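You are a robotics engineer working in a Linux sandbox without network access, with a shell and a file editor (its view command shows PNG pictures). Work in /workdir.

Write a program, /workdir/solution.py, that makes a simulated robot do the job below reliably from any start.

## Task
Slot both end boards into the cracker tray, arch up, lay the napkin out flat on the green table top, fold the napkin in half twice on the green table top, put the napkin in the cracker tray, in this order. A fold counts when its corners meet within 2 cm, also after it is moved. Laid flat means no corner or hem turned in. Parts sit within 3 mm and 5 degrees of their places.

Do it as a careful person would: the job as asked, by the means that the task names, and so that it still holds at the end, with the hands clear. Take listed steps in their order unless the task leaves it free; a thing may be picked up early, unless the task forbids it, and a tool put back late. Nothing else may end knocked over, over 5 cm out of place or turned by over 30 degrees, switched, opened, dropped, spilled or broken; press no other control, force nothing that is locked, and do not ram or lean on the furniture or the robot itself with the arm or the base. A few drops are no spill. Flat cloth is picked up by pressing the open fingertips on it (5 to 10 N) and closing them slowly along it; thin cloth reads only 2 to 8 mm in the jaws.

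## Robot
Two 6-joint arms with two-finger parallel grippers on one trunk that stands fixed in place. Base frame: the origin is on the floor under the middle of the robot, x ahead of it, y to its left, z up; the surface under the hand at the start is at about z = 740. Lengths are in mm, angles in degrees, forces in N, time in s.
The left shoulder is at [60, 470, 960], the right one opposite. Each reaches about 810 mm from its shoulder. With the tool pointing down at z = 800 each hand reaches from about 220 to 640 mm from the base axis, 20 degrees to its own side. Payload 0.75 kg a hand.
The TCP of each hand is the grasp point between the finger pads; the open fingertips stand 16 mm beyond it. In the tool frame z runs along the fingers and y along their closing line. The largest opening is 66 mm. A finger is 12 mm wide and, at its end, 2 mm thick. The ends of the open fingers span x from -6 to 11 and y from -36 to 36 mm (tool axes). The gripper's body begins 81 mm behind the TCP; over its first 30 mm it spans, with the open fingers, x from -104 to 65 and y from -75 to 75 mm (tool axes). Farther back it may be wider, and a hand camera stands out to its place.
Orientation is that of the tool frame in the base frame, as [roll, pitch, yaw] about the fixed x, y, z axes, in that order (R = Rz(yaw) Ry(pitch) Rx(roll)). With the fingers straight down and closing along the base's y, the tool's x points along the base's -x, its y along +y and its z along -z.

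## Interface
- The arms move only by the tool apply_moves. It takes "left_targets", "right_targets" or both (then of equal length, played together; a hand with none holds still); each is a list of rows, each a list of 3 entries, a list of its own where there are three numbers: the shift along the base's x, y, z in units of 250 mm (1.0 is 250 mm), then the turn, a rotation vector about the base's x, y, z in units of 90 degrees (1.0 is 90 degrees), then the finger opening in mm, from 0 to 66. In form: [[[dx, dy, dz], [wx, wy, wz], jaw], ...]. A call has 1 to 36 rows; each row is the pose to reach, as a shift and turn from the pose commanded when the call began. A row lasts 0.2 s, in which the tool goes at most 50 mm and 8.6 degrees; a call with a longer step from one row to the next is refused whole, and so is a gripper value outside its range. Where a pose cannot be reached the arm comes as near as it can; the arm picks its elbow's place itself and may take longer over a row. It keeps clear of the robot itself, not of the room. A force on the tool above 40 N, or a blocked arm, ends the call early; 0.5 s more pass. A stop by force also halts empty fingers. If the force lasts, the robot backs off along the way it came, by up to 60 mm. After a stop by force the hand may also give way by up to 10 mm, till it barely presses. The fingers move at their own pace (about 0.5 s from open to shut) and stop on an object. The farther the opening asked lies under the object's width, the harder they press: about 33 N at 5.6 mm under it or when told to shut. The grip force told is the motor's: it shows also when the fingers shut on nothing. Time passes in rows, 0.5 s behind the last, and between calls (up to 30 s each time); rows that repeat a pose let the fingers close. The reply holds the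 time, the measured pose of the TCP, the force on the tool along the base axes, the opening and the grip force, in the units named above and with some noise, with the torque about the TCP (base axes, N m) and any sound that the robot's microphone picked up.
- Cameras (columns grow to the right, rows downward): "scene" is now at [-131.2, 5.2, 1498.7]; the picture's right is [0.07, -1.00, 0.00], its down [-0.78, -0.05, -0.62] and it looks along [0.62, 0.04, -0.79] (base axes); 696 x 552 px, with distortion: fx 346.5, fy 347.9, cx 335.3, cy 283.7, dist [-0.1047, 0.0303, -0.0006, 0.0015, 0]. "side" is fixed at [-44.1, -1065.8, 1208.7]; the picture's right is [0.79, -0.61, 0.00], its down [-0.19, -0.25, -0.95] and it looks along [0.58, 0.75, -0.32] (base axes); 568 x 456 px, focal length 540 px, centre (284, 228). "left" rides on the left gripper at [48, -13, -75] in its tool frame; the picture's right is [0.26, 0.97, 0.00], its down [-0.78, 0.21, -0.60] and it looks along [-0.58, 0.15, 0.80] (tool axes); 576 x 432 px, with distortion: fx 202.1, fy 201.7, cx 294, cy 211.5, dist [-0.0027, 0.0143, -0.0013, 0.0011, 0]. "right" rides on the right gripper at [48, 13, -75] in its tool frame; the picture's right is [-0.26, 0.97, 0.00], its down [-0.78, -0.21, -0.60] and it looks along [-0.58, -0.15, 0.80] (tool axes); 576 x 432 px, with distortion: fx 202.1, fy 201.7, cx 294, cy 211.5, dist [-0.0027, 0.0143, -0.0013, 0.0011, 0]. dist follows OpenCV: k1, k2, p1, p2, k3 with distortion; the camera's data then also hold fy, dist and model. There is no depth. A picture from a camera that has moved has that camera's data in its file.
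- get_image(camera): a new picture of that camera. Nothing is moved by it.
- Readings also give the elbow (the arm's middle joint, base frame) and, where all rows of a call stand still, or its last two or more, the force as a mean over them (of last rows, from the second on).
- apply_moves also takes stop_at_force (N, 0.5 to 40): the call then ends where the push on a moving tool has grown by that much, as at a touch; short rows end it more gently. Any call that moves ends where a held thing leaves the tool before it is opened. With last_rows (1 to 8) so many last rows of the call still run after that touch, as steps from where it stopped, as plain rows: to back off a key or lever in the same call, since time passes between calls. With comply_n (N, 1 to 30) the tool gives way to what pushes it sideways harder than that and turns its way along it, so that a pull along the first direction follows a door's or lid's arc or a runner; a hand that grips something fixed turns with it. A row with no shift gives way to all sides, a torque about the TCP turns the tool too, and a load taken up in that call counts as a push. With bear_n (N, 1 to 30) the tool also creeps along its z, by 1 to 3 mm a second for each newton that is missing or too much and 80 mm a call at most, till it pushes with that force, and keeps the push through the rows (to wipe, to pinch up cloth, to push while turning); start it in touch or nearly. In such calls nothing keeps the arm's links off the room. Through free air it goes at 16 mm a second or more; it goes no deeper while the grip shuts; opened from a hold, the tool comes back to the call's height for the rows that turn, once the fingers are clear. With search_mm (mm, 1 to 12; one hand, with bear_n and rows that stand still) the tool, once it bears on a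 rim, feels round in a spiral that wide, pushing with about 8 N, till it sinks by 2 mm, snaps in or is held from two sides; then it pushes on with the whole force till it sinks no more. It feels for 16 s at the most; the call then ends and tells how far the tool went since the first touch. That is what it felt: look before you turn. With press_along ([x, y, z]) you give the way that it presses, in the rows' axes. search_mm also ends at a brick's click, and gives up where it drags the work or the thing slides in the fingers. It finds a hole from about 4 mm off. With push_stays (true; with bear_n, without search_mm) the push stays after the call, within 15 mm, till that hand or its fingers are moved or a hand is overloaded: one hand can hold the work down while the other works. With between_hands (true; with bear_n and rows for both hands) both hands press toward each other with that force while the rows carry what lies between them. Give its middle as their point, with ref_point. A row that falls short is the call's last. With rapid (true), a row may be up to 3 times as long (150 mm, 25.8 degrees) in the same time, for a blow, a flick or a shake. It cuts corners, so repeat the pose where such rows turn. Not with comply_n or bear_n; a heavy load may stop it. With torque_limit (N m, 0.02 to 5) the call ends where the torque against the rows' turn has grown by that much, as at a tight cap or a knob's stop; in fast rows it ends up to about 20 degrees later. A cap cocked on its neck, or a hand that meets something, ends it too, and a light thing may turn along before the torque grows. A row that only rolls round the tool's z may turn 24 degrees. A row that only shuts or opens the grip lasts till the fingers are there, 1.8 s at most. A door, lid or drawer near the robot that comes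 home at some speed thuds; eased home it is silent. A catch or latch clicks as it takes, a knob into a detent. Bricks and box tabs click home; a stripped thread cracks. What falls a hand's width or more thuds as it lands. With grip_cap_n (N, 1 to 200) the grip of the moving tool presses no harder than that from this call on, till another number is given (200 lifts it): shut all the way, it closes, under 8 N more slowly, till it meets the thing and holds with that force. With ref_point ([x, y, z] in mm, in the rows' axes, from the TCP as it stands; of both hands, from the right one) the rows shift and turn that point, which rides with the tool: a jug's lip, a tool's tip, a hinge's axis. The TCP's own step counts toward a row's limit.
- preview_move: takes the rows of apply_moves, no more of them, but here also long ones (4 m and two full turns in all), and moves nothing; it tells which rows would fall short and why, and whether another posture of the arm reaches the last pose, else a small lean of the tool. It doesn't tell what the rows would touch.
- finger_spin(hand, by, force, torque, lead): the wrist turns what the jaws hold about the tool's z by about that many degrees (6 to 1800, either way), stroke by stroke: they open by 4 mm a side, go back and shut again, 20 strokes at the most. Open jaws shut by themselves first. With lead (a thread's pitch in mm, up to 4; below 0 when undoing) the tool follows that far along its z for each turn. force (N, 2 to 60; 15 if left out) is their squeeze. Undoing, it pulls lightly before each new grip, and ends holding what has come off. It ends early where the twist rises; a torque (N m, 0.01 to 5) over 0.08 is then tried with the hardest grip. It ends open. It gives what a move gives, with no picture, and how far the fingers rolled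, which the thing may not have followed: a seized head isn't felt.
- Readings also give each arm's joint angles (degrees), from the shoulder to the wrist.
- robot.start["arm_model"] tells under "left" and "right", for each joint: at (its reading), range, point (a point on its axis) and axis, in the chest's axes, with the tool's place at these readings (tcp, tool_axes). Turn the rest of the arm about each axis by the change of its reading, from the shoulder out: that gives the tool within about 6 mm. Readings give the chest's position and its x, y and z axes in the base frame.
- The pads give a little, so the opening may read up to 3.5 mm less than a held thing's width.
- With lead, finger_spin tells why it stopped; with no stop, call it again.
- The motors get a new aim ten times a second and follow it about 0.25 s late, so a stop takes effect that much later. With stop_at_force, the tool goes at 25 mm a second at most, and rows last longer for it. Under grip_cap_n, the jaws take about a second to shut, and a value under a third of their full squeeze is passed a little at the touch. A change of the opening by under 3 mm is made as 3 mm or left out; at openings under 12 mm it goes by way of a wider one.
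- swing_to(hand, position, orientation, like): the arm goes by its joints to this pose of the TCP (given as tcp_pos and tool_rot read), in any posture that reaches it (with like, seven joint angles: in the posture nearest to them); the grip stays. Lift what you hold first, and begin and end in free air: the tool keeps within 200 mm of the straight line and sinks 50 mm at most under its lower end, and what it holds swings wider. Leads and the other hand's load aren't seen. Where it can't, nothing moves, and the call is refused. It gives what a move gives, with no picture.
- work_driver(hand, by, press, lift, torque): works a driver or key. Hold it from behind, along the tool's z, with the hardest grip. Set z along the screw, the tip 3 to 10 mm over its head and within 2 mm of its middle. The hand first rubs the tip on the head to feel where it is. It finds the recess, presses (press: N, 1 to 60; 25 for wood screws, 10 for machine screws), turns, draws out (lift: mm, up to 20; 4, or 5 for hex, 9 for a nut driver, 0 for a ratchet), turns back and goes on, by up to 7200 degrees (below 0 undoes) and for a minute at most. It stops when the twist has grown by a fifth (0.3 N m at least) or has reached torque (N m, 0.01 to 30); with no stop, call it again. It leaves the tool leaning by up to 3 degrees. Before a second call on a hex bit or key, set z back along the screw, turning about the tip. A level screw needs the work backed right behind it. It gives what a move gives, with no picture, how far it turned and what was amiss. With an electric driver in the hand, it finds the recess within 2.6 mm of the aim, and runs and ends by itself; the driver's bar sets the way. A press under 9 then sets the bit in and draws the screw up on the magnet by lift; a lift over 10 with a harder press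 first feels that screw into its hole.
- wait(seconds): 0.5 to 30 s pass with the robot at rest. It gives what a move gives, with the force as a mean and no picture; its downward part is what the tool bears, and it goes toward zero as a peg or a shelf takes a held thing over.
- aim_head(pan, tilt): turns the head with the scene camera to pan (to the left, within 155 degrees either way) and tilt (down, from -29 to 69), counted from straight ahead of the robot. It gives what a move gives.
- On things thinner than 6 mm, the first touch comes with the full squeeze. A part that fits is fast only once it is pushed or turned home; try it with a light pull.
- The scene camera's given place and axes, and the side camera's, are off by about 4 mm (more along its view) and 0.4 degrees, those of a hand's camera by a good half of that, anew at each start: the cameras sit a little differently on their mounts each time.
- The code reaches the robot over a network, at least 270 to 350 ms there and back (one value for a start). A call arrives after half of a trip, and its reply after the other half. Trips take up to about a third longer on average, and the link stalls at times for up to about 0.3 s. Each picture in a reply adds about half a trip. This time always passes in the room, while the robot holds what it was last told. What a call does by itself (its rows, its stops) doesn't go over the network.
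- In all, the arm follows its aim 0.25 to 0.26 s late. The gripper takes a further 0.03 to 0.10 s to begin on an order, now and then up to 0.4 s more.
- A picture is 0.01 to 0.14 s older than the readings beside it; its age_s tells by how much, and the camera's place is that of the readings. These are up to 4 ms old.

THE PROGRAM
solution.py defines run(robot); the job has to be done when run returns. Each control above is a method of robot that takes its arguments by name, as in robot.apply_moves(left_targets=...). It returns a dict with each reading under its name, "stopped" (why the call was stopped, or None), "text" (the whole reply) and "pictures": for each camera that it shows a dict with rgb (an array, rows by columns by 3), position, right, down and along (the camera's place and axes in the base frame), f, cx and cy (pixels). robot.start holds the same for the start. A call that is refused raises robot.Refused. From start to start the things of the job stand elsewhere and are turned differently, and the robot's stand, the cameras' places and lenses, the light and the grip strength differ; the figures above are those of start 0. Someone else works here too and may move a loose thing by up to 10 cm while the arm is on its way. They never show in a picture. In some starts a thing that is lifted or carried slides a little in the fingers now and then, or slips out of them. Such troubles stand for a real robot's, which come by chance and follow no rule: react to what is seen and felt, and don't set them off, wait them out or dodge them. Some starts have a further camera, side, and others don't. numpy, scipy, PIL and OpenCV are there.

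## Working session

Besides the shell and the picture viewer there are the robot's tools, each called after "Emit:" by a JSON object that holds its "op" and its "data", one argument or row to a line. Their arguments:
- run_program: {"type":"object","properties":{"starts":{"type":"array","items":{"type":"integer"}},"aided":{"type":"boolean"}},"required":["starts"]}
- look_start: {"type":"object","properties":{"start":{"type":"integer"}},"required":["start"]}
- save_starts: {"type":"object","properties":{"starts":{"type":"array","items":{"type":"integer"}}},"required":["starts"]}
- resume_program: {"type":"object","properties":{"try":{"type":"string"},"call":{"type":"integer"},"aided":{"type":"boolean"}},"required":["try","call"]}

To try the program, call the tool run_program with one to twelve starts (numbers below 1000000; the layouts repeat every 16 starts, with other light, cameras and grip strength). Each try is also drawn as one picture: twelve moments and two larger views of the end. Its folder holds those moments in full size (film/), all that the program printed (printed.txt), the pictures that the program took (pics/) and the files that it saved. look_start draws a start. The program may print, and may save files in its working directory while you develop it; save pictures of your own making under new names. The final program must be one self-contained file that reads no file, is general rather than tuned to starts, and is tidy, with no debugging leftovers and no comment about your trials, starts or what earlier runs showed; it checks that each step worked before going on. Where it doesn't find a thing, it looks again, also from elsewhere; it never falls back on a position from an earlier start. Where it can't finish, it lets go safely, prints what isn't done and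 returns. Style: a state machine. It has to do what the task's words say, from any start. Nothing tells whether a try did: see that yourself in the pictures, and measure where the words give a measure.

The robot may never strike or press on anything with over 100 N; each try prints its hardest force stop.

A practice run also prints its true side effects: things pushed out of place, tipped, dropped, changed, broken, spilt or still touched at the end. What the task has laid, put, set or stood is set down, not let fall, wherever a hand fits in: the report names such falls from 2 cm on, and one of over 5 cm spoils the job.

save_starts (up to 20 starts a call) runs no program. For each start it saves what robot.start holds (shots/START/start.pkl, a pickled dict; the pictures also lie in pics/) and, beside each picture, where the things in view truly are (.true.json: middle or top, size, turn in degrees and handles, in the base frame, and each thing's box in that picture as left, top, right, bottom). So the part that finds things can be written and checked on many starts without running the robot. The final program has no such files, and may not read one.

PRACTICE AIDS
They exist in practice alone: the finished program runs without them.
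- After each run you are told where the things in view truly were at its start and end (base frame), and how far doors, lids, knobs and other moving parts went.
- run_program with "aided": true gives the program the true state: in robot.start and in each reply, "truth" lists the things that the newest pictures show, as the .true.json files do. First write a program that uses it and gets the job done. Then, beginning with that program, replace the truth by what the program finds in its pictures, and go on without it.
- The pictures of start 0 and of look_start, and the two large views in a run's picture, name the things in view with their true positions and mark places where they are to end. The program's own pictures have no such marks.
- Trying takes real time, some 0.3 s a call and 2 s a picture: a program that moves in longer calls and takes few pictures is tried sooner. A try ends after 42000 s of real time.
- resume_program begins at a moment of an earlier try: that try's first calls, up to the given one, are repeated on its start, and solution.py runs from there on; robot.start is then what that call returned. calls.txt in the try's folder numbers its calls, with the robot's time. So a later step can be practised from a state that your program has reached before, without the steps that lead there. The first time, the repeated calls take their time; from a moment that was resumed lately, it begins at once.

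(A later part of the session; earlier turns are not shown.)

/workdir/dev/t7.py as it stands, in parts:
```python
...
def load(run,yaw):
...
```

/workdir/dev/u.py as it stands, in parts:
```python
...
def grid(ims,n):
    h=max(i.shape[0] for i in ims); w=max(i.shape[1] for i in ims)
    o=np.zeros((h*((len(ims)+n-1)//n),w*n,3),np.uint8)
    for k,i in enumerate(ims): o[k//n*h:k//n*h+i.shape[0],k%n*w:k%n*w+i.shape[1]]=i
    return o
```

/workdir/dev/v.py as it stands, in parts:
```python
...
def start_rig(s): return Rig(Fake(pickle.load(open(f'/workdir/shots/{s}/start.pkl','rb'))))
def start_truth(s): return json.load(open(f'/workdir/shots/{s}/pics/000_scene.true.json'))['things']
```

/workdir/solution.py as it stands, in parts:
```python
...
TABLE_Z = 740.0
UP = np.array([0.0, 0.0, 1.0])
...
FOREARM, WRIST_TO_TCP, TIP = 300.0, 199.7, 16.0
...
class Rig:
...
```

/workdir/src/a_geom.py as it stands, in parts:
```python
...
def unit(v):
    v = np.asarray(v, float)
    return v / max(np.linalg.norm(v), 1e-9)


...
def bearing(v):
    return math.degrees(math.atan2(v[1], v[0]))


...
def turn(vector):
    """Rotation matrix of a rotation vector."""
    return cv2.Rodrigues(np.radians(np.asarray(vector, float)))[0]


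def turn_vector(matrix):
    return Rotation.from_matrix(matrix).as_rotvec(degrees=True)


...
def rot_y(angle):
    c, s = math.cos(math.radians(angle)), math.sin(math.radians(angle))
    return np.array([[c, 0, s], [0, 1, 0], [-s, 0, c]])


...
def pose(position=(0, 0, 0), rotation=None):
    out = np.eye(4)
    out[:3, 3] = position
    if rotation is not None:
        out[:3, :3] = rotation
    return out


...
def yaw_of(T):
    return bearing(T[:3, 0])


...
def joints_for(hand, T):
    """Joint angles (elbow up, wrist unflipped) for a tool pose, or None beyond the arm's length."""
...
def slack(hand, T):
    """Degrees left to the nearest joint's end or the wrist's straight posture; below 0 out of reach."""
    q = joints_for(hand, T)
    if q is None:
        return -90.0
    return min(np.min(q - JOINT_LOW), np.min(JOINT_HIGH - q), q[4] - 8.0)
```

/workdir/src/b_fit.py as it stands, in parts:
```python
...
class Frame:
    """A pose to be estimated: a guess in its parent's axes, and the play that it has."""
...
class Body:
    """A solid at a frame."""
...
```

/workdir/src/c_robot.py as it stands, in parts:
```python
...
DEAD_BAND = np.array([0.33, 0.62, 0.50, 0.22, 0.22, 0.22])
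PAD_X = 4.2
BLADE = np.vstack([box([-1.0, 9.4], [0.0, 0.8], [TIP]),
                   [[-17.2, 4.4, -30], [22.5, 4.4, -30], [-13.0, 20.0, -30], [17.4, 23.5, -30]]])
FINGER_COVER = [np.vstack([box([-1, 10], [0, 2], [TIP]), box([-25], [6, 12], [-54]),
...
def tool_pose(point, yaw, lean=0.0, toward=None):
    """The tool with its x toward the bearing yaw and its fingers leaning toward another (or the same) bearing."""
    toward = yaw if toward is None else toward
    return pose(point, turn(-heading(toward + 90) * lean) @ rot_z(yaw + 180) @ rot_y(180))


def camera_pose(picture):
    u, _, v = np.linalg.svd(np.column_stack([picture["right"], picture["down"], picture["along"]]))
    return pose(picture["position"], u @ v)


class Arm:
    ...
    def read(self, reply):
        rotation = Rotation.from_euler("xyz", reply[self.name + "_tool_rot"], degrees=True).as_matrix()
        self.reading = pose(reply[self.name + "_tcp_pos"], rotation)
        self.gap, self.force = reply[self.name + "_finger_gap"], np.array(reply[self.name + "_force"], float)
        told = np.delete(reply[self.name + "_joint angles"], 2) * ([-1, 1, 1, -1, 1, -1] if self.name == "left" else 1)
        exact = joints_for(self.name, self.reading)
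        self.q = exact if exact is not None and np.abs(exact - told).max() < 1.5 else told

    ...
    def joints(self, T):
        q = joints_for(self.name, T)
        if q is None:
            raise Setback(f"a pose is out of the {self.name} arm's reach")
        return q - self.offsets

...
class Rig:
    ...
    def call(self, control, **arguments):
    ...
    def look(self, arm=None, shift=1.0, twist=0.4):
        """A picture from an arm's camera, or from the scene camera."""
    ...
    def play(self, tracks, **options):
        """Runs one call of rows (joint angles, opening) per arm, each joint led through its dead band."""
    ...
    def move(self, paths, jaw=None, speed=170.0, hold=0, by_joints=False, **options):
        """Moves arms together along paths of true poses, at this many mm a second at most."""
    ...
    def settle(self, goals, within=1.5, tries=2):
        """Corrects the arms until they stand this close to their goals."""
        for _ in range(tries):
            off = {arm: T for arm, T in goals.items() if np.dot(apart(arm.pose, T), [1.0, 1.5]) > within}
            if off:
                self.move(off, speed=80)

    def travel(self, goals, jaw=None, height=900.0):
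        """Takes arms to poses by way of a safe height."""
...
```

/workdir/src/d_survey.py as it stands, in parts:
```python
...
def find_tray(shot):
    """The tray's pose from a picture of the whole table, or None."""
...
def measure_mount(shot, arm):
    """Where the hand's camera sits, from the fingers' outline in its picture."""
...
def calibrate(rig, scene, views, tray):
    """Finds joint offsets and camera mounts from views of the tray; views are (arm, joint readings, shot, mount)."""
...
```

```bash
cd /workdir; cat dev/u.py dev/v.py dev/t9.py; cat solution.py | head -150; nproc; free -g
```

```text
import sys,pickle,glob,json,os; sys.path.insert(0,'/workdir/src')
from a_geom import *
np.set_printoptions(precision=2,suppress=True,linewidth=200)
def rd(r,h): return pose(r[h+'_tcp_pos'],Rotation.from_euler('xyz',r[h+'_tool_rot'],degrees=True).as_matrix())
def plot(series,size=(420,260),title=''):
    W,H=size; im=np.full((H,W,3),255,np.uint8)
    X=np.concatenate([s[0] for s in series]); Y=np.concatenate([s[1] for s in series])
    x0,x1,y0,y1=X.min(),X.max()+1e-6,Y.min(),Y.max()+1e-6
    for k,s in enumerate(series):
        P=np.c_[30+(np.array(s[0])-x0)/(x1-x0)*(W-40),H-20-(np.array(s[1])-y0)/(y1-y0)*(H-40)].astype(np.int32)
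        c=[(0,0,200),(200,0,0),(0,150,0),(0,0,0)][k%4]
        if len(s)<3: cv2.polylines(im,[P],False,c,1,cv2.LINE_AA)
        for p in P: cv2.circle(im,tuple(map(int,p)),2,c,-1)
    cv2.putText(im,'%s x[%.1f,%.1f] y[%.1f,%.1f]'%(title,x0,x1,y0,y1),(2,12),0,.42,(0,0,0),1,cv2.LINE_AA)
    return im
def grid(ims,n):
    h=max(i.shape[0] for i in ims); w=max(i.shape[1] for i in ims)
    o=np.zeros((h*((len(ims)+n-1)//n),w*n,3),np.uint8)
    for k,i in enumerate(ims): o[k//n*h:k//n*h+i.shape[0],k%n*w:k%n*w+i.shape[1]]=i
    return o
from u import *
for f in sorted(glob.glob('/workdir/src/[b-y]_*.py')): exec(compile(open(f).read(),f,'exec'))
def draw(shot,bodies,others=(),k=2,crop=None):
    im=cv2.resize(shot.rgb[:,:,::-1].astype(np.uint8),None,fx=k,fy=k,interpolation=cv2.INTER_CUBIC)
    for c in cv2.findContours(shot.hidden,cv2.RETR_LIST,cv2.CHAIN_APPROX_NONE)[0]: cv2.polylines(im,[c*k],True,(255,128,0),1)
    A=[]
    for b in bodies:
        e=Edges(shot,b,list(bodies)+list(others))
        if not len(e.at): continue
        e.seek_edge(1.5); A.append(e.at)
        for p,w,m in zip(e.at,e.weight/e.density,e.misses()):
            cv2.circle(im,tuple(np.round(((p+.5)*k-.5)*16).astype(int)),14,(255,255,0) if w>.3 and abs(m)<.8 else (0,0,255),-1,cv2.LINE_AA,4)
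    if crop and A:
        A=np.vstack(A); a=np.maximum((A.min(0)-crop)*k,0).astype(int); b=((A.max(0)+crop)*k).astype(int); im=im[a[1]:b[1],a[0]:b[0]]
    return im
class Fake:
    class Refused(Exception): pass
    def __init__(s,start): s.start=start
    def get_image(s,camera): return {'pictures':s.start['pictures']}
def start_rig(s): return Rig(Fake(pickle.load(open(f'/workdir/shots/{s}/start.pkl','rb'))))
def start_truth(s): return json.load(open(f'/workdir/shots/{s}/pics/000_scene.true.json'))['things']
from v import *
import time
ims=[]
for s in range(16):
    g=start_rig(s); sh=g.look(); T=start_truth(s); t0=time.time()
    tr=find_tray(sh); tb=Body(TRAY,Frame(tr)); rk=find_rack(sh,2,[tb])
    B=[t for t in T if t['name']=='end board']
    print(s,'tray',tr[:2,3]-T[0]['centre'][:2],'%.1f'%wrap(yaw_of(tr)-T[0]['yaw'],180),fit([sh],[tb]+(rk or []),edge=(1.5,))[0],rk and [(b.frame.world[:2,3]-t['centre'][:2]) for b,t in zip(rk[1:],B)],rk and '%.1f'%wrap(yaw_of(rk[0].frame.world)-B[0]['yaw'],180),'%.1fs'%(time.time()-t0),[measure_mount(g.look(a),a) for a in (g.left,g.right)])
    ch=Chart(cell=4.); im=sh.sample(sh.rgb,ch.pixels(sh,740))[:,:,::-1].astype(np.uint8).copy(); gr,tab=table_region(sh,ch)
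    for m,c in((gr,(0,255,255)),(tab,(255,0,255))): cv2.drawContours(im,cv2.findContours(m.astype(np.uint8),cv2.RETR_LIST,cv2.CHAIN_APPROX_NONE)[0],-1,c,1)
    ims.append(im[::-1,::-1])
cv2.imwrite('/workdir/v/a.png',grid(ims,4))
"""Assembles the cracker tray, lays the napkin flat, folds it twice and puts it in the tray."""
import math

import cv2
import numpy as np
from scipy import ndimage, optimize
from scipy.spatial.transform import Rotation

# ---------------------------------------------------------------- geometry (mm, degrees)

TABLE_Z = 740.0
UP = np.array([0.0, 0.0, 1.0])


def unit(v):
    v = np.asarray(v, float)
    return v / max(np.linalg.norm(v), 1e-9)


def heading(angle):
    """Level unit vector at this angle from the base's x."""
    return np.array([math.cos(math.radians(angle)), math.sin(math.radians(angle)), 0.0])


def bearing(v):
    return math.degrees(math.atan2(v[1], v[0]))


def wrap(angle, period=360.0):
    return (angle + period / 2) % period - period / 2


def turn(vector):
    """Rotation matrix of a rotation vector."""
    return Rotation.from_rotvec(np.asarray(vector, float), degrees=True).as_matrix()


def turn_vector(matrix):
    return Rotation.from_matrix(matrix).as_rotvec(degrees=True)


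def rot_x(angle):
    c, s = math.cos(math.radians(angle)), math.sin(math.radians(angle))
    return np.array([[1, 0, 0], [0, c, -s], [0, s, c]])


def rot_y(angle):
    c, s = math.cos(math.radians(angle)), math.sin(math.radians(angle))
    return np.array([[c, 0, s], [0, 1, 0], [-s, 0, c]])


def rot_z(angle):
    c, s = math.cos(math.radians(angle)), math.sin(math.radians(angle))
    return np.array([[c, -s, 0], [s, c, 0], [0, 0, 1]])


def pose(position=(0, 0, 0), rotation=None):
    out = np.eye(4)
    out[:3, 3] = position
    if rotation is not None:
        out[:3, :3] = rotation
    return out


def inverse(T):
    return pose(-T[:3, :3].T @ T[:3, 3], T[:3, :3].T)


def apply(T, points):
    return np.asarray(points, float) @ T[:3, :3].T + T[:3, 3]


def shifted(T, shift):
    return pose(T[:3, 3] + shift, T[:3, :3])


def blend(A, B, part):
    """The pose this part of the way from A to B."""
    swing = turn_vector(B[:3, :3] @ A[:3, :3].T)
    return pose(A[:3, 3] + part * (B[:3, 3] - A[:3, 3]), turn(part * swing) @ A[:3, :3])


def apart(A, B):
    """Distance and angle between two poses."""
    return np.linalg.norm(A[:3, 3] - B[:3, 3]), np.linalg.norm(turn_vector(A[:3, :3] @ B[:3, :3].T))


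def yaw_of(T):
    return bearing(T[:3, 0])


# ---------------------------------------------------------------- arm kinematics

SHOULDER = {"left": np.array([60.0, 470.0, 960.0]), "right": np.array([60.0, -470.0, 960.0])}
UPPER_ARM = np.array([60.0, 0.0, 300.0])
FOREARM, WRIST_TO_TCP, TIP = 300.0, 199.7, 16.0
JOINT_LOW = np.array([-175.0, -104.0, 14.0, -175.0, -105.0, -175.0])
JOINT_HIGH = np.array([175.0, 70.0, 178.0, 175.0, 126.0, 175.0])


def forward(hand, q):
    upper = rot_z(q[0]) @ rot_y(q[1])
    fore = upper @ rot_y(q[2])
    tool = fore @ rot_z(q[3]) @ rot_y(q[4]) @ rot_z(q[5])
    return pose(SHOULDER[hand] + upper @ UPPER_ARM + FOREARM * fore[:, 2] + WRIST_TO_TCP * tool[:, 2], tool)


def joints_for(hand, T):
    """Joint angles (elbow up, wrist unflipped) for a tool pose, or None beyond the arm's length."""
    wrist = T[:3, 3] - WRIST_TO_TCP * T[:3, 2] - SHOULDER[hand]
    upper, crank = np.linalg.norm(UPPER_ARM), math.degrees(math.atan2(UPPER_ARM[0], UPPER_ARM[2]))
    cosine = (wrist @ wrist - upper ** 2 - FOREARM ** 2) / (2 * upper * FOREARM)
    if abs(cosine) > 1:
        return None
    bend = math.acos(cosine)
    rise = math.atan2(math.hypot(wrist[0], wrist[1]), wrist[2]) - math.atan2(
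        FOREARM * math.sin(bend), upper + FOREARM * cosine)
    q = [bearing(wrist), math.degrees(rise) - crank, math.degrees(bend) + crank]
    M = (rot_z(q[0]) @ rot_y(q[1] + q[2])).T @ T[:3, :3]
    return np.array(q + [bearing(M[:, 2]), math.degrees(math.acos(np.clip(M[2, 2], -1, 1))),
                         bearing([-M[2, 0], M[2, 1]])])


def slack(hand, T):
    """Degrees left to the nearest joint's end or the wrist's straight posture; below 0 out of reach."""
    q = joints_for(hand, T)
    if q is None:
        return -90.0
    return min(np.min(q - JOINT_LOW), np.min(JOINT_HIGH - q), q[4] - 8.0)

import pickle, time
np.set_printoptions(precision=1,suppress=True,linewidth=200)
class Rig:
    def __init__(s,robot):
        s.r=robot; s.last=robot.start; s.log=[]; s.t0=time.time(); s.truth=robot.start.get('truth')
        s.cmd={h:s.read(h) for h in SHOULDER}; s.jaw={h:robot.start[h+'_finger_gap'] for h in SHOULDER}
    def read(s,h):
        return pose(s.last[h+'_tcp_pos'],Rotation.from_euler('xyz',s.last[h+'_tool_rot'],degrees=True).as_matrix())
    def note(s,tag,r):
        if 'time' in r: s.last=r
        if r.get('truth'): s.truth=r['truth']
        s.log.append((tag,r,{h:s.cmd[h].copy() for h in s.cmd},time.time()-s.t0))
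    def thing(s,name): return [t for t in s.truth if t['name']==name and 'centre' in t]
    def img(s,c,tag='img'):
        r=s.r.get_image(camera=c); s.note(tag,r); return r['pictures'][c]
    def rows(s,tracks,tag='rows',**k):
        a={}
        for h,tr in tracks.items():
            C=s.cmd[h]
            a[h+'_targets']=[[list((T[:3,3]-C[:3,3])/250),list(turn_vector(T[:3,:3]@C[:3,:3].T)/90),float(j)] for T,j in tr]
2
               total        used        free      shared  buff/cache   available
Mem:               3           0           3           0           0           3
Swap:              0           0           0
```

View /workdir/start0/pics/000_scene.png

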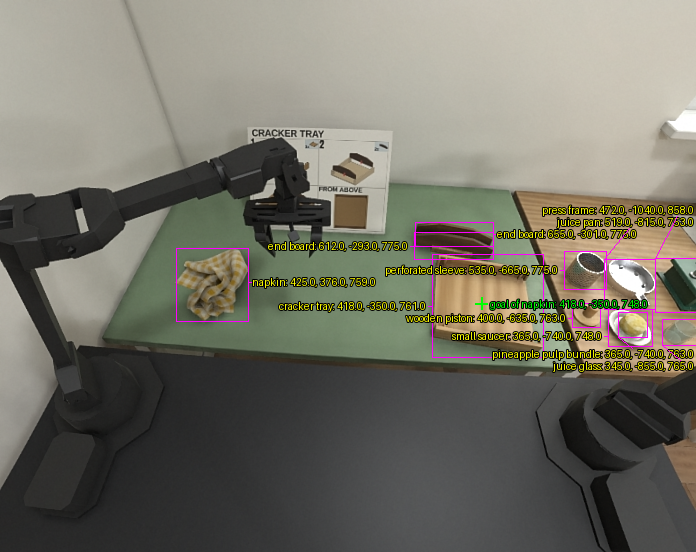

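```bash
cd /workdir; cat dev/base0.py dev/e1.py; cat shots/0/pics/000_scene.true.json | head -c 3000; ls runs/003_start0 runs/003_start0/film | head -50
```

```text
import pickle, time
np.set_printoptions(precision=1,suppress=True,linewidth=200)
class Rig:
    def __init__(s,robot):
        s.r=robot; s.last=robot.start; s.log=[]; s.t0=time.time(); s.truth=robot.start.get('truth')
        s.cmd={h:s.read(h) for h in SHOULDER}; s.jaw={h:robot.start[h+'_finger_gap'] for h in SHOULDER}
    def read(s,h):
        return pose(s.last[h+'_tcp_pos'],Rotation.from_euler('xyz',s.last[h+'_tool_rot'],degrees=True).as_matrix())
    def note(s,tag,r):
        if 'time' in r: s.last=r
        if r.get('truth'): s.truth=r['truth']
        s.log.append((tag,r,{h:s.cmd[h].copy() for h in s.cmd},time.time()-s.t0))
    def thing(s,name): return [t for t in s.truth if t['name']==name and 'centre' in t]
    def img(s,c,tag='img'):
        r=s.r.get_image(camera=c); s.note(tag,r); return r['pictures'][c]
    def rows(s,tracks,tag='rows',**k):
        a={}
        for h,tr in tracks.items():
            C=s.cmd[h]
            a[h+'_targets']=[[list((T[:3,3]-C[:3,3])/250),list(turn_vector(T[:3,:3]@C[:3,:3].T)/90),float(j)] for T,j in tr]
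        t=s.last['time']; w=time.time()
        r=s.r.apply_moves(**a,**k); s.last=r
        for h,tr in tracks.items():
            s.jaw[h]=tr[-1][1]
            if r['stopped'] or 'bear_n' in k:
                T=tr[-1][0].copy(); T[2,3]=s.read(h)[2,3]; s.cmd[h]=T
            else: s.cmd[h]=tr[-1][0]
        s.note(tag,r)
        print(tag,'t %.1f sim %.1f real %.0f'%(r['time'],r['time']-t,time.time()-w),'STOP' if r['stopped'] else '',*[(h[0],s.read(h)[:3,3],s.read(h)[:3,3]-tracks[h][-1][0][:3,3],r[h+'_force'],r[h+'_finger_gap']) for h in tracks])
        for l in r['text'].split('\n'):
            if 'reach' in l or 'sound' in l or 'heard' in l: print('   ',l)
        return r
    def go(s,tag='go',speed=40,left=None,right=None,jaw=None,hold=0,**k):
        P={h:(p if isinstance(p,list) else [p]) for h,p in(('left',left),('right',right)) if p is not None}
        tr={h:[] for h in P}; cur={h:s.cmd[h] for h in P}
        for i in range(len(next(iter(P.values())))):
            n=max(int(np.ceil(max(apart(cur[h],P[h][i])[0]/speed,apart(cur[h],P[h][i])[1]/8,1))) for h in P)
            for h in P:
                j=s.jaw[h] if jaw is None else (jaw.get(h,s.jaw[h]) if isinstance(jaw,dict) else jaw)
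                tr[h]+=[(blend(cur[h],P[h][i],m/n),j) for m in range(1,n+1)]; cur[h]=P[h][i]
        for h in P: tr[h]+=[tr[h][-1]]*hold
        for i in range(0,len(next(iter(tr.values()))),36):
            r=s.rows({h:t[i:i+36] for h,t in tr.items()},tag,**k)
            if r['stopped']: break
        return r
    def save(s): pickle.dump(s.log,open('log.pkl','wb'))
def tool(p,yaw,tilt=0,toward=0):
    """yaw: bearing of the tool's x; tilt: fingers lean toward the bearing `toward`"""
    return pose(p,turn(-heading(toward+90)*tilt)@rot_z(yaw+180)@rot_y(180))
def steps(g):
    g.go(right=tool([350,-600,1000],180),left=tool([300,420,1020],180)); g.img('scene')
    tr=g.thing('cracker tray')[0]; c=np.array(tr['centre']); print(tr,g.thing('end board'),g.thing('leaflet'))
    for p,yaw,tilt,to in [([0,-80,200],180,0,0),([20,-60,150],120,15,120),([-100,0,120],90,35,90),([100,0,120],90,35,90),([100,60,90],90,35,90),([100,-120,130],90,35,90),([200,0,130],80,35,80),([230,40,130],80,35,60),([0,-20,160],40,30,40),([0,100,160],100,20,100),([0,0,160],180,0,0),([0,-60,140],260,30,260),([0,0,160],180,0,0),([60,0,130],90,35,90)]:
        T=tool(c+p,yaw,tilt,to); print(slack('right',T))
        g.go(right=T,jaw=66); g.img('right')
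    g.img('scene')
    T0=g.cmd['right']
    for ax in range(3):
        for d in [2,4,6,8,10,12,10,8,6,4,2,0,-2,-4,-6,-8,-6,-4,-2,0]:
            g.go('step',right=shifted(T0,np.eye(3)[ax]*d))
    for ax in range(3):
        for d in [1,2,3,2,1,0,-1,-2,-1,0]:
            g.go('rstep',right=pose(T0[:3,3],turn(np.eye(3)[ax]*d*0.7)@T0[:3,:3]))
def nap(g):
    g.go(left=tool([300,420,1020],180)); g.img('scene')
    n=g.thing('napkin')[0]; c=np.array(n['own_corners'][2]); mid=np.array(n['centre']); d=unit((mid-c)*[1,1,0])
    p=c+d*20; yaw=bearing(d)
    g.go(left=tool([p[0],p[1],830],yaw),jaw=30); g.img('left')
    g.go(left=tool([p[0],p[1],768],yaw))
    T=g.cmd['left']
    g.rows({'left':[(T,30)]*3},'bear',bear_n=6)
    T=g.cmd['left']
    g.rows({'left':[(T,0)]},'pinch',bear_n=6)
    g.go('lift',left=[shifted(g.cmd['left'],[0,0,100]),tool([450,330,1200],180,40,-20)],hold=3)
    g.img('scene'); print(g.thing('napkin'))
    g.go('lay',left=[tool([560,100,1200],180,40,-35),tool([540,110,1080],180,30,-35),tool([330,330,770],180,0,0)])
    g.img('scene'); print(g.thing('napkin'))
def run(robot):
    g=Rig(robot)
    try:
        if abs(g.thing('cracker tray')[0]['centre'][0]-412)<1: steps(g)
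        else: nap(g)
    finally: g.save()
{"time_s": 0.0, "things": [{"name": "cracker tray", "centre": [418.0, -350.0, 761.0], "size": [250.0, 256.0, 42.0], "yaw": -8.0, "tilt": 0, "foot_top_z": [740.0, 782.0], "box": [432, 254, 543, 357]}, {"name": "end board", "centre": [612.0, -293.0, 775.0], "size": [228.0, 10.0, 58.0], "yaw": -100.0, "tilt": 0, "foot_top_z": [746.0, 804.0], "box": [414, 232, 493, 259]}, {"name": "end board", "centre": [655.0, -301.0, 775.0], "size": [228.0, 10.0, 58.0], "yaw": -100.0, "tilt": 0, "foot_top_z": [746.0, 804.0], "box": [415, 222, 493, 246]}, {"name": "napkin", "centre": [425.0, 376.0, 759.0], "corners": [[569.0, 356.0, 748.0], [437.0, 501.0, 741.0], [322.0, 396.0, 768.0], [350.0, 308.0, 741.0]], "top_z": 803.0, "own_corners": [[376.0, 390.0, 740.0], [350.0, 308.0, 741.0], [526.0, 376.0, 741.0], [437.0, 501.0, 741.0]], "lies_open": 0.28, "box": [176, 248, 248, 321]}, {"name": "green table top", "top": [595.0, 40.0, 740.0], "size": [1180.0, 680.0], "yaw": -90.0}, {"name": "cracker tray", "top": [418.0, -350.0, 748.0], "size": [214.0, 214.0], "yaw": -8.0}, {"name": "pineapple pulp bundle", "centre": [365.0, -740.0, 763.0], "size": [58.0, 58.0, 36.0], "yaw": -90.0, "tilt": 0, "foot_top_z": [745.0, 781.0], "box": [618, 312, 647, 337]}, {"name": "small saucer", "centre": [365.0, -740.0, 748.0], "size": [110.0, 110.0, 16.0], "yaw": -90.0, "tilt": 0, "foot_top_z": [740.0, 756.0], "box": [608, 309, 652, 346]}, {"name": "juice glass", "centre": [345.0, -855.0, 765.0], "size": [54.0, 53.0, 50.0], "yaw": -90.0, "tilt": 0, "foot_top_z": [740.0, 790.0], "box": [662, 319, 698, 345]}, {"name": "wooden piston", "centre": [400.0, -635.0, 763.0], "size": [71.0, 71.0, 46.0], "yaw": -90.0, "tilt": 0, "foot_top_z": [740.0, 786.0], "box": [572, 303, 600, 327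]}, {"name": "perforated sleeve", "centre": [535.0, -665.0, 775.0], "size": [80.0, 80.0, 70.0], "yaw": -90.0, "tilt": 0, "foot_top_z": [740.0, 810.0], "box": [564, 251, 606, 289]}, {"name": "juice pan", "centre": [519.0, -815.0, 753.0], "size": [130.0, 162.0, 26.0], "yaw": -90.0, "tilt": 0, "foot_top_z": [740.0, 766.0], "box": [604, 259, 655, 309]}, {"name": "press frame", "centre": [472.0, -1040.0, 858.0], "size": [222.0, 208.0, 236.0], "yaw": -90.0, "tilt": 0, "foot_top_z": [740.0, 976.0], "box": [655, 258, 700, 312]}]}runs/003_start0:
calls.txt
film
film.png
log.pkl
pics
printed.txt
solution.py

runs/003_start0/film:
00_0s.png
01_3s.png
02_9s.png
03_14s.png
04_20s.png
05_26s.png
06_34s.png
07_40s.png
08_49s.png
09_55s.png
10_55s.png
11_57s.png
```

```bash
cd /workdir; df -h . /tmp | cat; ls runs/003_start0/pics | head -30; cat runs/003_start0/calls.txt | head -20; du -sh runs/*; python3 -c "
import pickle
L=pickle.load(open('runs/003_start0/log.pkl','rb'))
for t,r,c,w in L[:6]: print(t,{k:(v if k not in('pictures','truth') else '..') for k,v in r.items() if k in ('text','taken','time','stopped')})
"
```

```text
Filesystem      Size  Used Avail Use% Mounted on
/dev/vda        252G  1.5G   80G   2% /
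/dev/vda        252G  1.5G   80G   2% /
000_left.json
000_left.png
000_right.json
000_right.png
000_scene.json
000_scene.png
000_side.json
000_side.png
002_scene.json
002_scene.png
003_left.json
003_left.png
007_right.json
007_right.png
009_right.json
009_right.png
012_right.json
012_right.png
014_right.json
014_right.png
018_right.json
018_right.png
021_right.json
021_right.png
027_left.json
027_left.png
029_left.json
029_left.png
037_scene.json
037_scene.png
1 2.8 s apply_moves
2 3.1 s get_image
3 3.8 s get_image
4 6.9 s apply_moves
5 9.2 s apply_moves
6 9.6 s get_image
7 12.1 s apply_moves
8 12.4 s get_image
9 14.3 s apply_moves
10 14.7 s get_image
11 17.6 s apply_moves
12 18.0 s get_image
13 20.0 s apply_moves
14 23.7 s apply_moves
15 24.1 s get_image
16 26.2 s apply_moves
17 26.6 s get_image
18 28.9 s apply_moves
19 29.3 s preview_move
20 31.1 s aim_head
4.7M	runs/002_start0
20M	runs/003_start0
4.1M	runs/004_start10
11M	runs/004_start4
23M	runs/004_start5
11M	runs/004_start6Traceback (most recent call last):
  File "<string>", line 4, in <module>
    for t,r,c,w in L[:6]: print(t,{k:(v if k not in('pictures','truth') else '..') for k,v in r.items() if k in ('text','taken','time','stopped')})
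        ^^^^^^^
ValueError: not enough values to unpack (expected 4, got 2)
```

```bash
cd /workdir; cat > dev/harness.py <<'EOF'


# ================= dev harness (not part of the final program)
import pickle, time, traceback, os, sys
np.set_printoptions(precision=1, suppress=True, linewidth=200)
def _strip(r):
    r = dict(r)
    if r.get("pictures"): r["pictures"] = {k: {a: b for a, b in p.items() if a != "rgb"} for k, p in r["pictures"].items()}
    return r
class Recorder:
    def __init__(s, robot):
        s._r, s.start, s.Refused = robot, robot.start, robot.Refused
        s.log = [("start", {}, _strip(robot.start), 0)]; s.truth = robot.start.get("truth"); s.t0 = time.time(); s.time = robot.start.get("time", 0)
        s.out = open("dev.txt", "w")
    def __getattr__(s, name):
        def f(**k):
            t = time.time()
            try: r = getattr(s._r, name)(**k)
            except s.Refused as e:
                s.log.append((name, k, {"refused": str(e)}, time.time() - t)); s.note("REFUSED", name, str(e)[:300]); raise
            s.log.append((name, k, _strip(r), time.time() - t))
            if r.get("truth"): s.truth = r["truth"]
            s.time = r.get("time", s.time)
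            if r.get("stopped"): s.note("  stopped:", str(r["stopped"])[:200])
            for l in r.get("text", "").split("\n"):
                if "reach" in l or "sound" in l or "heard" in l: s.note("  text:", l[:200])
            return r
        return f
    def thing(s, name): return [t for t in s.truth or [] if t["name"] == name and "centre" in t]
    def note(s, *a):
        print("[%d t%.0f r%.0f]" % (len(s.log) - 1, s.time, time.time() - s.t0), *a, file=s.out); s.out.flush()
    def save(s): pickle.dump(s.log, open("log.pkl", "wb"))
R = None
def note(*a): R.note(*a)
def keep(rig, extra=None):
    pickle.dump(dict(head=rig.head_error, extra=extra, arms={a.name: (a.offsets, a.mount, a.lead, a.jaw) for a in (rig.left, rig.right)}), open("state_%d.pkl" % (len(R.log) - 1), "wb"))
    R.note("kept state")
def restore(rig, path):
    d = pickle.load(open(path, "rb")); rig.head_error = d["head"]
    for a in (rig.left, rig.right): a.offsets, a.mount, a.lead, a.jaw = d["arms"][a.name]
    return d["extra"]
def run(robot):
    global R
    R = Recorder(robot)
    try: experiment(R)
    except Exception:
        R.note(traceback.format_exc()); print(traceback.format_exc()[-600:])
    finally:
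        R.save(); print("calls", len(R.log) - 1, "sim %.0f real %.0f" % (R.time, time.time() - R.t0))
EOF
cat > build.sh <<'EOF'
#!/bin/bash
# build.sh            -> final program;  build.sh dev/x.py ... -> with harness and experiment
cd /workdir
if [ $# -eq 0 ]; then cat src/[a-z]_*.py > solution.py; else cat src/[a-z]_*.py dev/harness.py "$@" > solution.py; fi
python3 -m py_compile solution.py && rm -rf __pycache__; wc -l solution.py
EOF
chmod +x build.sh
cat >> dev/v.py <<'EOF'
def load_log(run):
    d=glob.glob(f'/workdir/runs/{run}*')[0] if not os.path.isdir(run) else run
    L=pickle.load(open(d+'/log.pkl','rb')); files=sorted(glob.glob(d+'/pics/*.png'))
    by={}
    for f in files: by.setdefault(os.path.basename(f)[:-4].split('_')[1],[]).append(f)
    for cam,fs in by.items():
        ents=[e[2]['pictures'][cam] for e in L if cam in (e[2].get('pictures') or {})]
        for p,f in zip(ents[::-1],fs[::-1]): p['rgb']=cv2.imread(f)[:,:,::-1].copy(); p['file']=f
    return L
class Replay:
    class Refused(Exception): pass
    def __init__(s,L,at=0):
        s.L=L; s.k=at
        s.start=[e[2] for e in L[:at+1] if 'left_tcp_pos' in e[2]][-1]; s.truth=L[at][2].get('truth')
    def thing(s, name): return [t for t in s.truth or [] if t["name"] == name and "centre" in t]
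    def __getattr__(s,name):
        def f(**k):
            s.k+=1; n,_,r,_=s.L[s.k]
            assert n==name,(s.k,n,name)
            if 'refused' in r: raise s.Refused(r['refused'])
            if r.get('truth'): s.truth=r['truth']
            return r
        return f
def restore(rig, path):
    d = pickle.load(open(path, "rb")); rig.head_error = d["head"]
    for a in (rig.left, rig.right): a.offsets, a.mount, a.lead, a.jaw = d["arms"][a.name]
    return d["extra"]
def shot_at(L,k,state=None,**kw):
    g=Rig(Replay(L,k-1))
    if state: restore(g,state)
    cam=L[k][1]['camera']
    return g,g.look(None if cam=='scene' else getattr(g,cam),**kw)
EOF
python3 -c "
import cv2,sys
sys.path.insert(0,'dev')
from u import *
cv2.imwrite('v/a.png',grid([cv2.imread('runs/003_start0/pics/'+f) for f in ['003_left.png','007_right.png','027_left.png','029_left.png']],2))"
```

```text
(no output)
```

View /workdir/v/a.png

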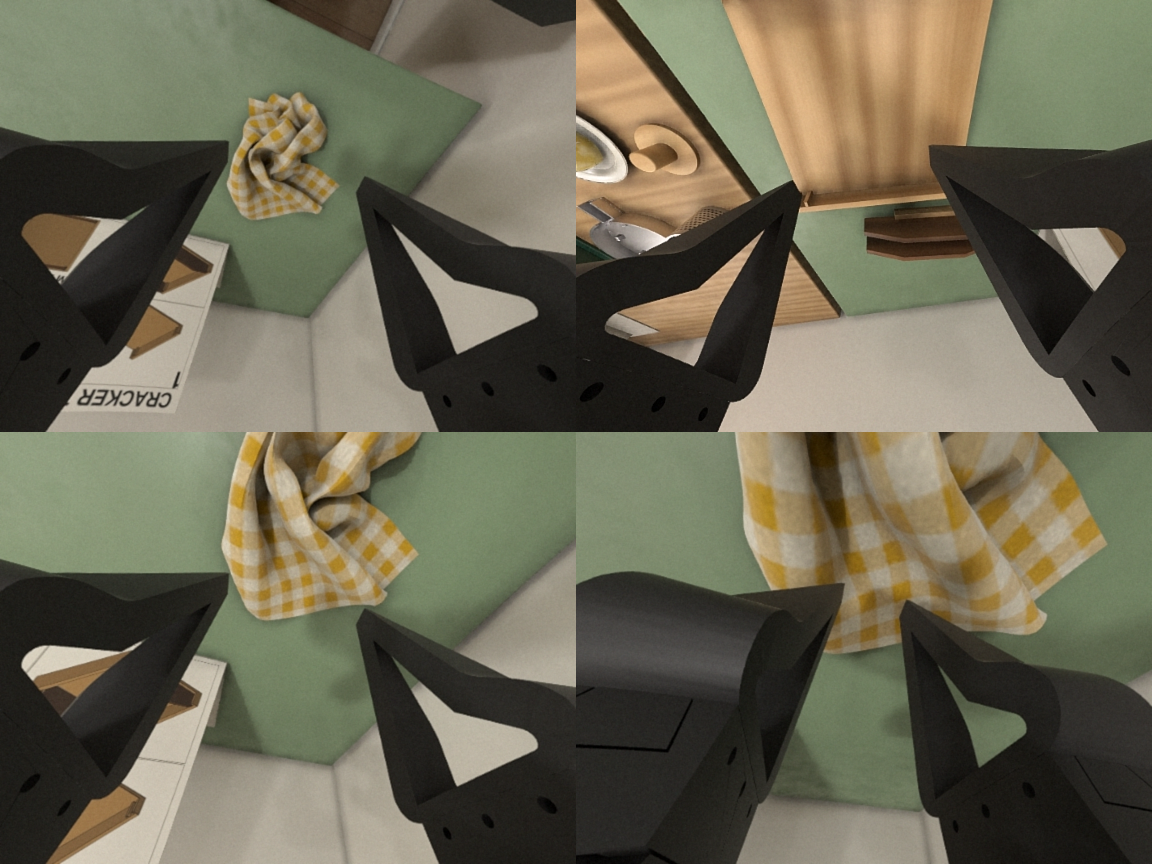

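```bash
cd /workdir; python3 - <<'EOF'
import re
s=open('src/a_geom.py').read()
s=s[:s.index('\n\ndef slack(hand, T):')]
open('src/a_geom.py','w').write(s)
s=open('src/c_robot.py').read()
s=s.replace('''def camera_pose(picture):''','''def viewing_pose(target, eye, yaw, slant=0.0):
    """The tool with its camera at eye and the target this many degrees off the fingers' line, toward the tool's -x."""
    start = tool_pose((0, 0, 0), yaw, -slant, yaw + 180)[:3, :3]
    have, want = start @ rot_y(-slant)[:, 2], unit(np.asarray(target) - eye)
    rotation = turn(unit(np.cross(have, want)) * math.degrees(math.acos(np.clip(have @ want, -1, 1)))) @ start
    return pose(eye - rotation @ CAMERA_AT, rotation)


def camera_pose(picture):''')
s=s.replace("PAD_X = 4.2\n","PAD_X = 4.2\nCAMERA_AT = np.array([48.0, 0.0, -75.0])\n")
open('src/c_robot.py','w').write(s)
EOF
cat > dev/t10.py <<'EOF'
from v import *
for s in (0,3,5,9):
    g=start_rig(s); c=np.array(start_truth(s)[0]['centre']); print(s,c)
    L,Rr=g.left,g.right
    print('park',L.slack(tool_pose([270,480,1080],180)),Rr.slack(tool_pose([270,-520,1080],180)))
    for arm,eye,yaw,sl in [(Rr,c+[-80,-40,350],180,8),(Rr,c+[40,-120,280],90,0),(Rr,c+[-60,230,260],90,48),(Rr,c+[120,100,280],45,40),(Rr,c+[-100,-200,300],230,45),
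        (L,np.array([380,330,1000]),90,52),(L,np.array([330,20,1000]),100,45),(L,np.array([480,150,960]),45,50),(L,np.array([280,100,1100]),150,30),(L,np.array([300,0,1050]),-70,5)]:
        T=viewing_pose(c,eye,yaw,sl); print(arm.name,T[:3,3],T[:3,2],'%.0f'%arm.slack(T),joints_for(arm.name,T))
EOF
cd dev; python3 t10.py
```

```text
0 [ 418. -350.  761.]
park 30.86399121672244 31.171694356280867
right [ 392.1  -381.5  1040.78] [ 0.08  0.11 -0.99] 47 [ 11.86  -6.91 101.98   5.37  78.94  10.66]
right [ 446.96 -484.88  953.9 ] [-0.13  0.39 -0.91] 41 [-12.67  15.76  93.01  20.73  84.73  72.93]
right [ 374.13 -158.23  942.21] [ 0.16  0.12 -0.98] 43 [ 45.52  11.92  98.24  -1.91  58.21 132.08]
right [ 511.93 -270.38  958.33] [ 0.11  0.16 -0.98] 20 [ 21.18  22.08  79.69   7.03  69.25 155.1 ]
right [ 330.62 -514.84  980.17] [-0.2  -0.04 -0.98] 42 [ -6.68  -6.21 113.52  -3.76  84.17 -59.15]
left [385.52 260.71 944.35] [ 0.06 -0.32 -0.95] 48 [-24.98   2.36 112.04 -18.48  55.66  72.53]
left [345.79 -41.52 937.59] [ 0.09 -0.21 -0.97] 29 [-60.37  40.74  52.33  -1.34  73.88  18.6 ]
left [487.45  77.2  909.27] [ 0.42 -0.43 -0.8 ] 19 [-41.78  27.19  88.66  -5.12  27.26  79.27]
left [ 304.32   30.14 1050.43] [-0.18 -0.57 -0.8 ] 56 [-49.32  14.19  80.65 -33.28  67.79  -1.51]
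left [310.79 -35.1  968.88] [ 0.27 -0.79 -0.55] 1 [ -60.4    16.14  104.69  -73.62    9.45 -101.93]
3 [ 424. -257.  761.]
park 30.86399121672244 31.171694356280867
right [ 398.1  -288.5  1040.78] [ 0.08  0.11 -0.99] 47 [26.36 -0.1  94.22  3.66 78.74 25.42]
right [ 452.96 -391.88  953.9 ] [-0.13  0.39 -0.91] 46 [ 0.02 14.99 94.15 23.38 79.86 84.01]
right [380.13 -65.23 942.21] [ 0.16  0.12 -0.98] 35 [ 52.85  25.71  77.1   -3.38  65.88 139.65]
right [ 517.93 -177.38  958.33] [ 0.11  0.16 -0.98] 9 [ 30.75  31.96  63.5    5.16  74.52 165.71]
right [ 336.62 -421.84  980.17] [-0.2  -0.04 -0.98] 41 [ 10.09  -4.6  111.73  -0.3   84.92 -43.08]
left [387.19 263.61 941.1 ] [ 0.08 -0.27 -0.96] 47 [-26.1    2.62 111.84 -14.61  55.24  69.06]
left [350.56 -31.54 930.36] [ 0.14 -0.07 -0.99] 25 [-61.66  45.16  45.07   5.11  82.77  15.14]
left [486.75  81.2  903.88] [ 0.42 -0.37 -0.83] 23 [-42.45  28.05  87.     0.65  31.02  75.8 ]
left [ 308.09   37.06 1043.62] [-0.14 -0.48 -0.87] 55 [-50.74  15.22  77.98 -25.72  70.82  -7.83]
left [315.12 -21.8  965.  ] [ 0.32 -0.69 -0.65] 5 [ -61.71   15.18  102.51  -10.91   12.96 -161.98]
5 [ 412. -325.  761.]
park 30.86399121672244 31.171694356280867
right [ 386.1  -356.5  1040.78] [ 0.08  0.11 -0.99] 47 [ 16.43  -6.86 101.92   4.87  78.54  15.29]
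right [ 440.96 -459.88  953.9 ] [-0.13  0.39 -0.91] 43 [-9.47 13.86 95.82 21.51 82.79 75.44]
right [ 368.13 -133.23  942.21] [ 0.16  0.12 -0.98] 40 [ 48.52  14.43  94.6   -2.59  59.45 135.32]
right [ 505.93 -245.38  958.33] [ 0.11  0.16 -0.98] 17 [ 24.31  22.9   78.4    6.49  69.35 158.42]
right [ 324.62 -489.84  980.17] [-0.2  -0.04 -0.98] 42 [ -2.16  -7.66 115.09  -2.85  84.3  -54.81]
left [384.8  261.34 943.51] [ 0.05 -0.31 -0.95] 48 [-25.14   2.62 111.72 -17.84  56.32  72.17]
left [345.31 -39.55 935.59] [ 0.08 -0.18 -0.98] 28 [-60.49  41.93  50.31  -0.79  76.47  18.4 ]
left [485.82  78.11 907.79] [ 0.4  -0.42 -0.81] 21 [-41.74  27.44  87.93  -5.28  29.14  80.04]
left [ 304.16   31.51 1048.48] [-0.19 -0.55 -0.82] 55 [-49.51  14.68  79.79 -32.07  69.05  -2.81]
left [310.35 -32.22 967.64] [ 0.27 -0.77 -0.57] 2 [ -60.49   15.86  104.11  -57.13   10.12 -118.19]
9 [ 362. -301.  761.]
park 30.86399121672244 31.171694356280867
right [ 336.1  -332.5  1040.78] [ 0.08  0.11 -0.99] 48 [ 23.96 -14.11 109.28   3.98  77.86  22.91]
right [ 390.96 -435.88  953.9 ] [-0.13  0.39 -0.91] 47 [ -7.01   4.62 108.61  22.28  78.65  76.26]
right [ 318.13 -109.23  942.21] [ 0.16  0.12 -0.98] 31 [ 56.09  12.38  97.59  -4.34  58.95 143.69]
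right [ 455.93 -221.38  958.33] [ 0.11  0.16 -0.98] 11 [ 29.94  16.46  88.32   5.63  65.32 163.93]
right [ 274.62 -465.84  980.17] [-0.2  -0.04 -0.98] 41 [  2.8  -17.08 124.32  -1.83  84.68 -50.07]
left [377.22 261.95 942.63] [-0.03 -0.3  -0.95] 54 [-24.72   4.19 109.71 -18.68  61.69  74.38]
left [334.38 -38.4  932.93] [-0.04 -0.15 -0.99] 25 [-59.45  45.1   44.73  -6.39  83.72  22.37]
left [475.5   79.71 905.52] [ 0.29 -0.42 -0.86] 30 [-40.62  28.35  84.85 -12.18  37.62  88.09]
left [ 297.05   31.81 1045.34] [-0.28 -0.52 -0.81] 52 [-48.85  16.9   77.48 -34.88  74.2   -2.57]
left [300.07 -30.1  966.2 ] [ 0.17 -0.77 -0.62] 10 [ -59.32   15.83  102.5   -51.88   18.08 -125.83]
```

```bash
cd /workdir; cat > dev/e2.py <<'EOF'
def park(rig, arms=None):
    goals={a:tool_pose([270,480 if a is rig.left else -520,1080],180) for a in arms or (rig.left,rig.right)}
    rig.travel(goals,jaw=66)
def do_calib(rig):
    L,Rr=rig.left,rig.right
    park(rig); rig.call("aim_head",pan=0.0,tilt=52.0)
    scene=rig.look(); tray=find_tray(scene); c=tray[:3,3]+UP*20
    views=[]
    plan=[[(Rr,c+[-80,-40,350],180,8),(L,np.array([380,330,1000]),90,52)],
          [(Rr,c+[-60,230,260],90,48)],
          [(Rr,c+[40,-120,280],90,0),(L,np.array([450,150,1000]),45,50)],
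          [(Rr,c+[-100,-200,300],230,45),(L,np.array([330,20,1000]),100,45)],
          [(L,np.array([280,100,1100]),150,30)]]
    for group in plan:
        rig.travel({a:viewing_pose(c,eye,yaw,sl) for a,eye,yaw,sl in group})
        for a,*_ in group:
            sh=rig.look(a,15,4); m=measure_mount(sh,a)
            sc=fit([sh],[Body(TRAY,Frame(tray))],outline=(40,30,20,10,5))
            note(a.name,'view',sc*100,sh.hand.play.change,m)
            if sc.min()>0.5: views.append((a,a.q.copy(),sh,m))
    park(rig)
    scene=rig.look()
    tray=calibrate(rig,scene,views,tray)
    note('tray',tray[:3,3],yaw_of(tray),R.thing('cracker tray'),L.offsets,Rr.offsets,rig.head_error[:3,3],turn_vector(rig.head_error[:3,:3]))
    keep(rig,tray)
    return tray
def tip_pose(p,yaw,lean=0.0,toward=None):
    T=tool_pose(p,yaw,lean,toward); return T@pose([-PAD_X,0,-TIP])
def status(tag,*arms):
    note(tag,*[x for a in arms for x in (a.name,'tip',a.tip,'F',a.force,'gap',a.gap)])
def napkin():
    n=R.thing('napkin')[0]; note('napkin',n['own_corners'],'top',n['top_z'],'open',n['lies_open']); return np.array(n['own_corners']),np.array(n['centre'])
def pinch(rig,a,p,yaw,mode,lean=0,opening=26):
    p=np.array([p[0],p[1],TABLE_Z])
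    rig.travel({a:tip_pose(p+UP*70,yaw,lean)},jaw=opening,height=860); rig.settle({a:tip_pose(p+UP*70,yaw,lean)}); rig.look(a)
    rig.move({a:tip_pose(p+UP*3,yaw,lean)},speed=80); status('down',a)
    if mode==0:
        rig.move({a:tip_pose(p-UP*8,yaw,lean)},speed=40); status('press',a)
        rig.play({a:[(a.joints(tip_pose(p-UP*8,yaw,lean)),0)]}); status('shut',a)
    elif mode==1:
        rig.play({a:[(a.q,opening)]*4+[(a.q,0)]},bear_n=7); status('shut',a)
    elif mode==2:
        rig.play({a:[(a.q,opening)]*4+[(a.q,0)]},bear_n=7,grip_cap_n=7); status('shut',a)
        rig.play({a:[(a.q,0)]},grip_cap_n=200); status('shut',a)
    elif mode==3:
        rig.play({a:[(a.q,opening)]*5},bear_n=5); status('bear',a)
        rig.play({a:[(a.q,opening/2),(a.q,0)]},bear_n=5); status('shut',a)
    rig.look(a)
    rig.move({a:tip_pose(p+UP*50,yaw,lean)},speed=100); status('lifted',a)
    return a.gap>0.6
def experiment(R):
    rig=Rig(R); L,Rr=rig.left,rig.right
    c=R.thing('cracker tray')[0]['centre']
    mode={418:0,424:1,412:2,362:3}.get(int(c[0]),1)
    do_calib(rig)
    C,mid=napkin(); k=1
    d=unit((mid-C[k])*[1,1,0]); p=C[k]+d*22
    yaw=bearing(-d)
    if L.slack(tip_pose(p,yaw))<10: yaw+=180
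    if not pinch(rig,L,p,yaw,mode): return
    rig.move({L:tip_pose([400,330,1100],yaw,0)},hold=2); status('up',L); rig.look(); napkin(); keep(rig,yaw)
EOF
./build.sh dev/e2.py
```

```text
906 solution.py
```

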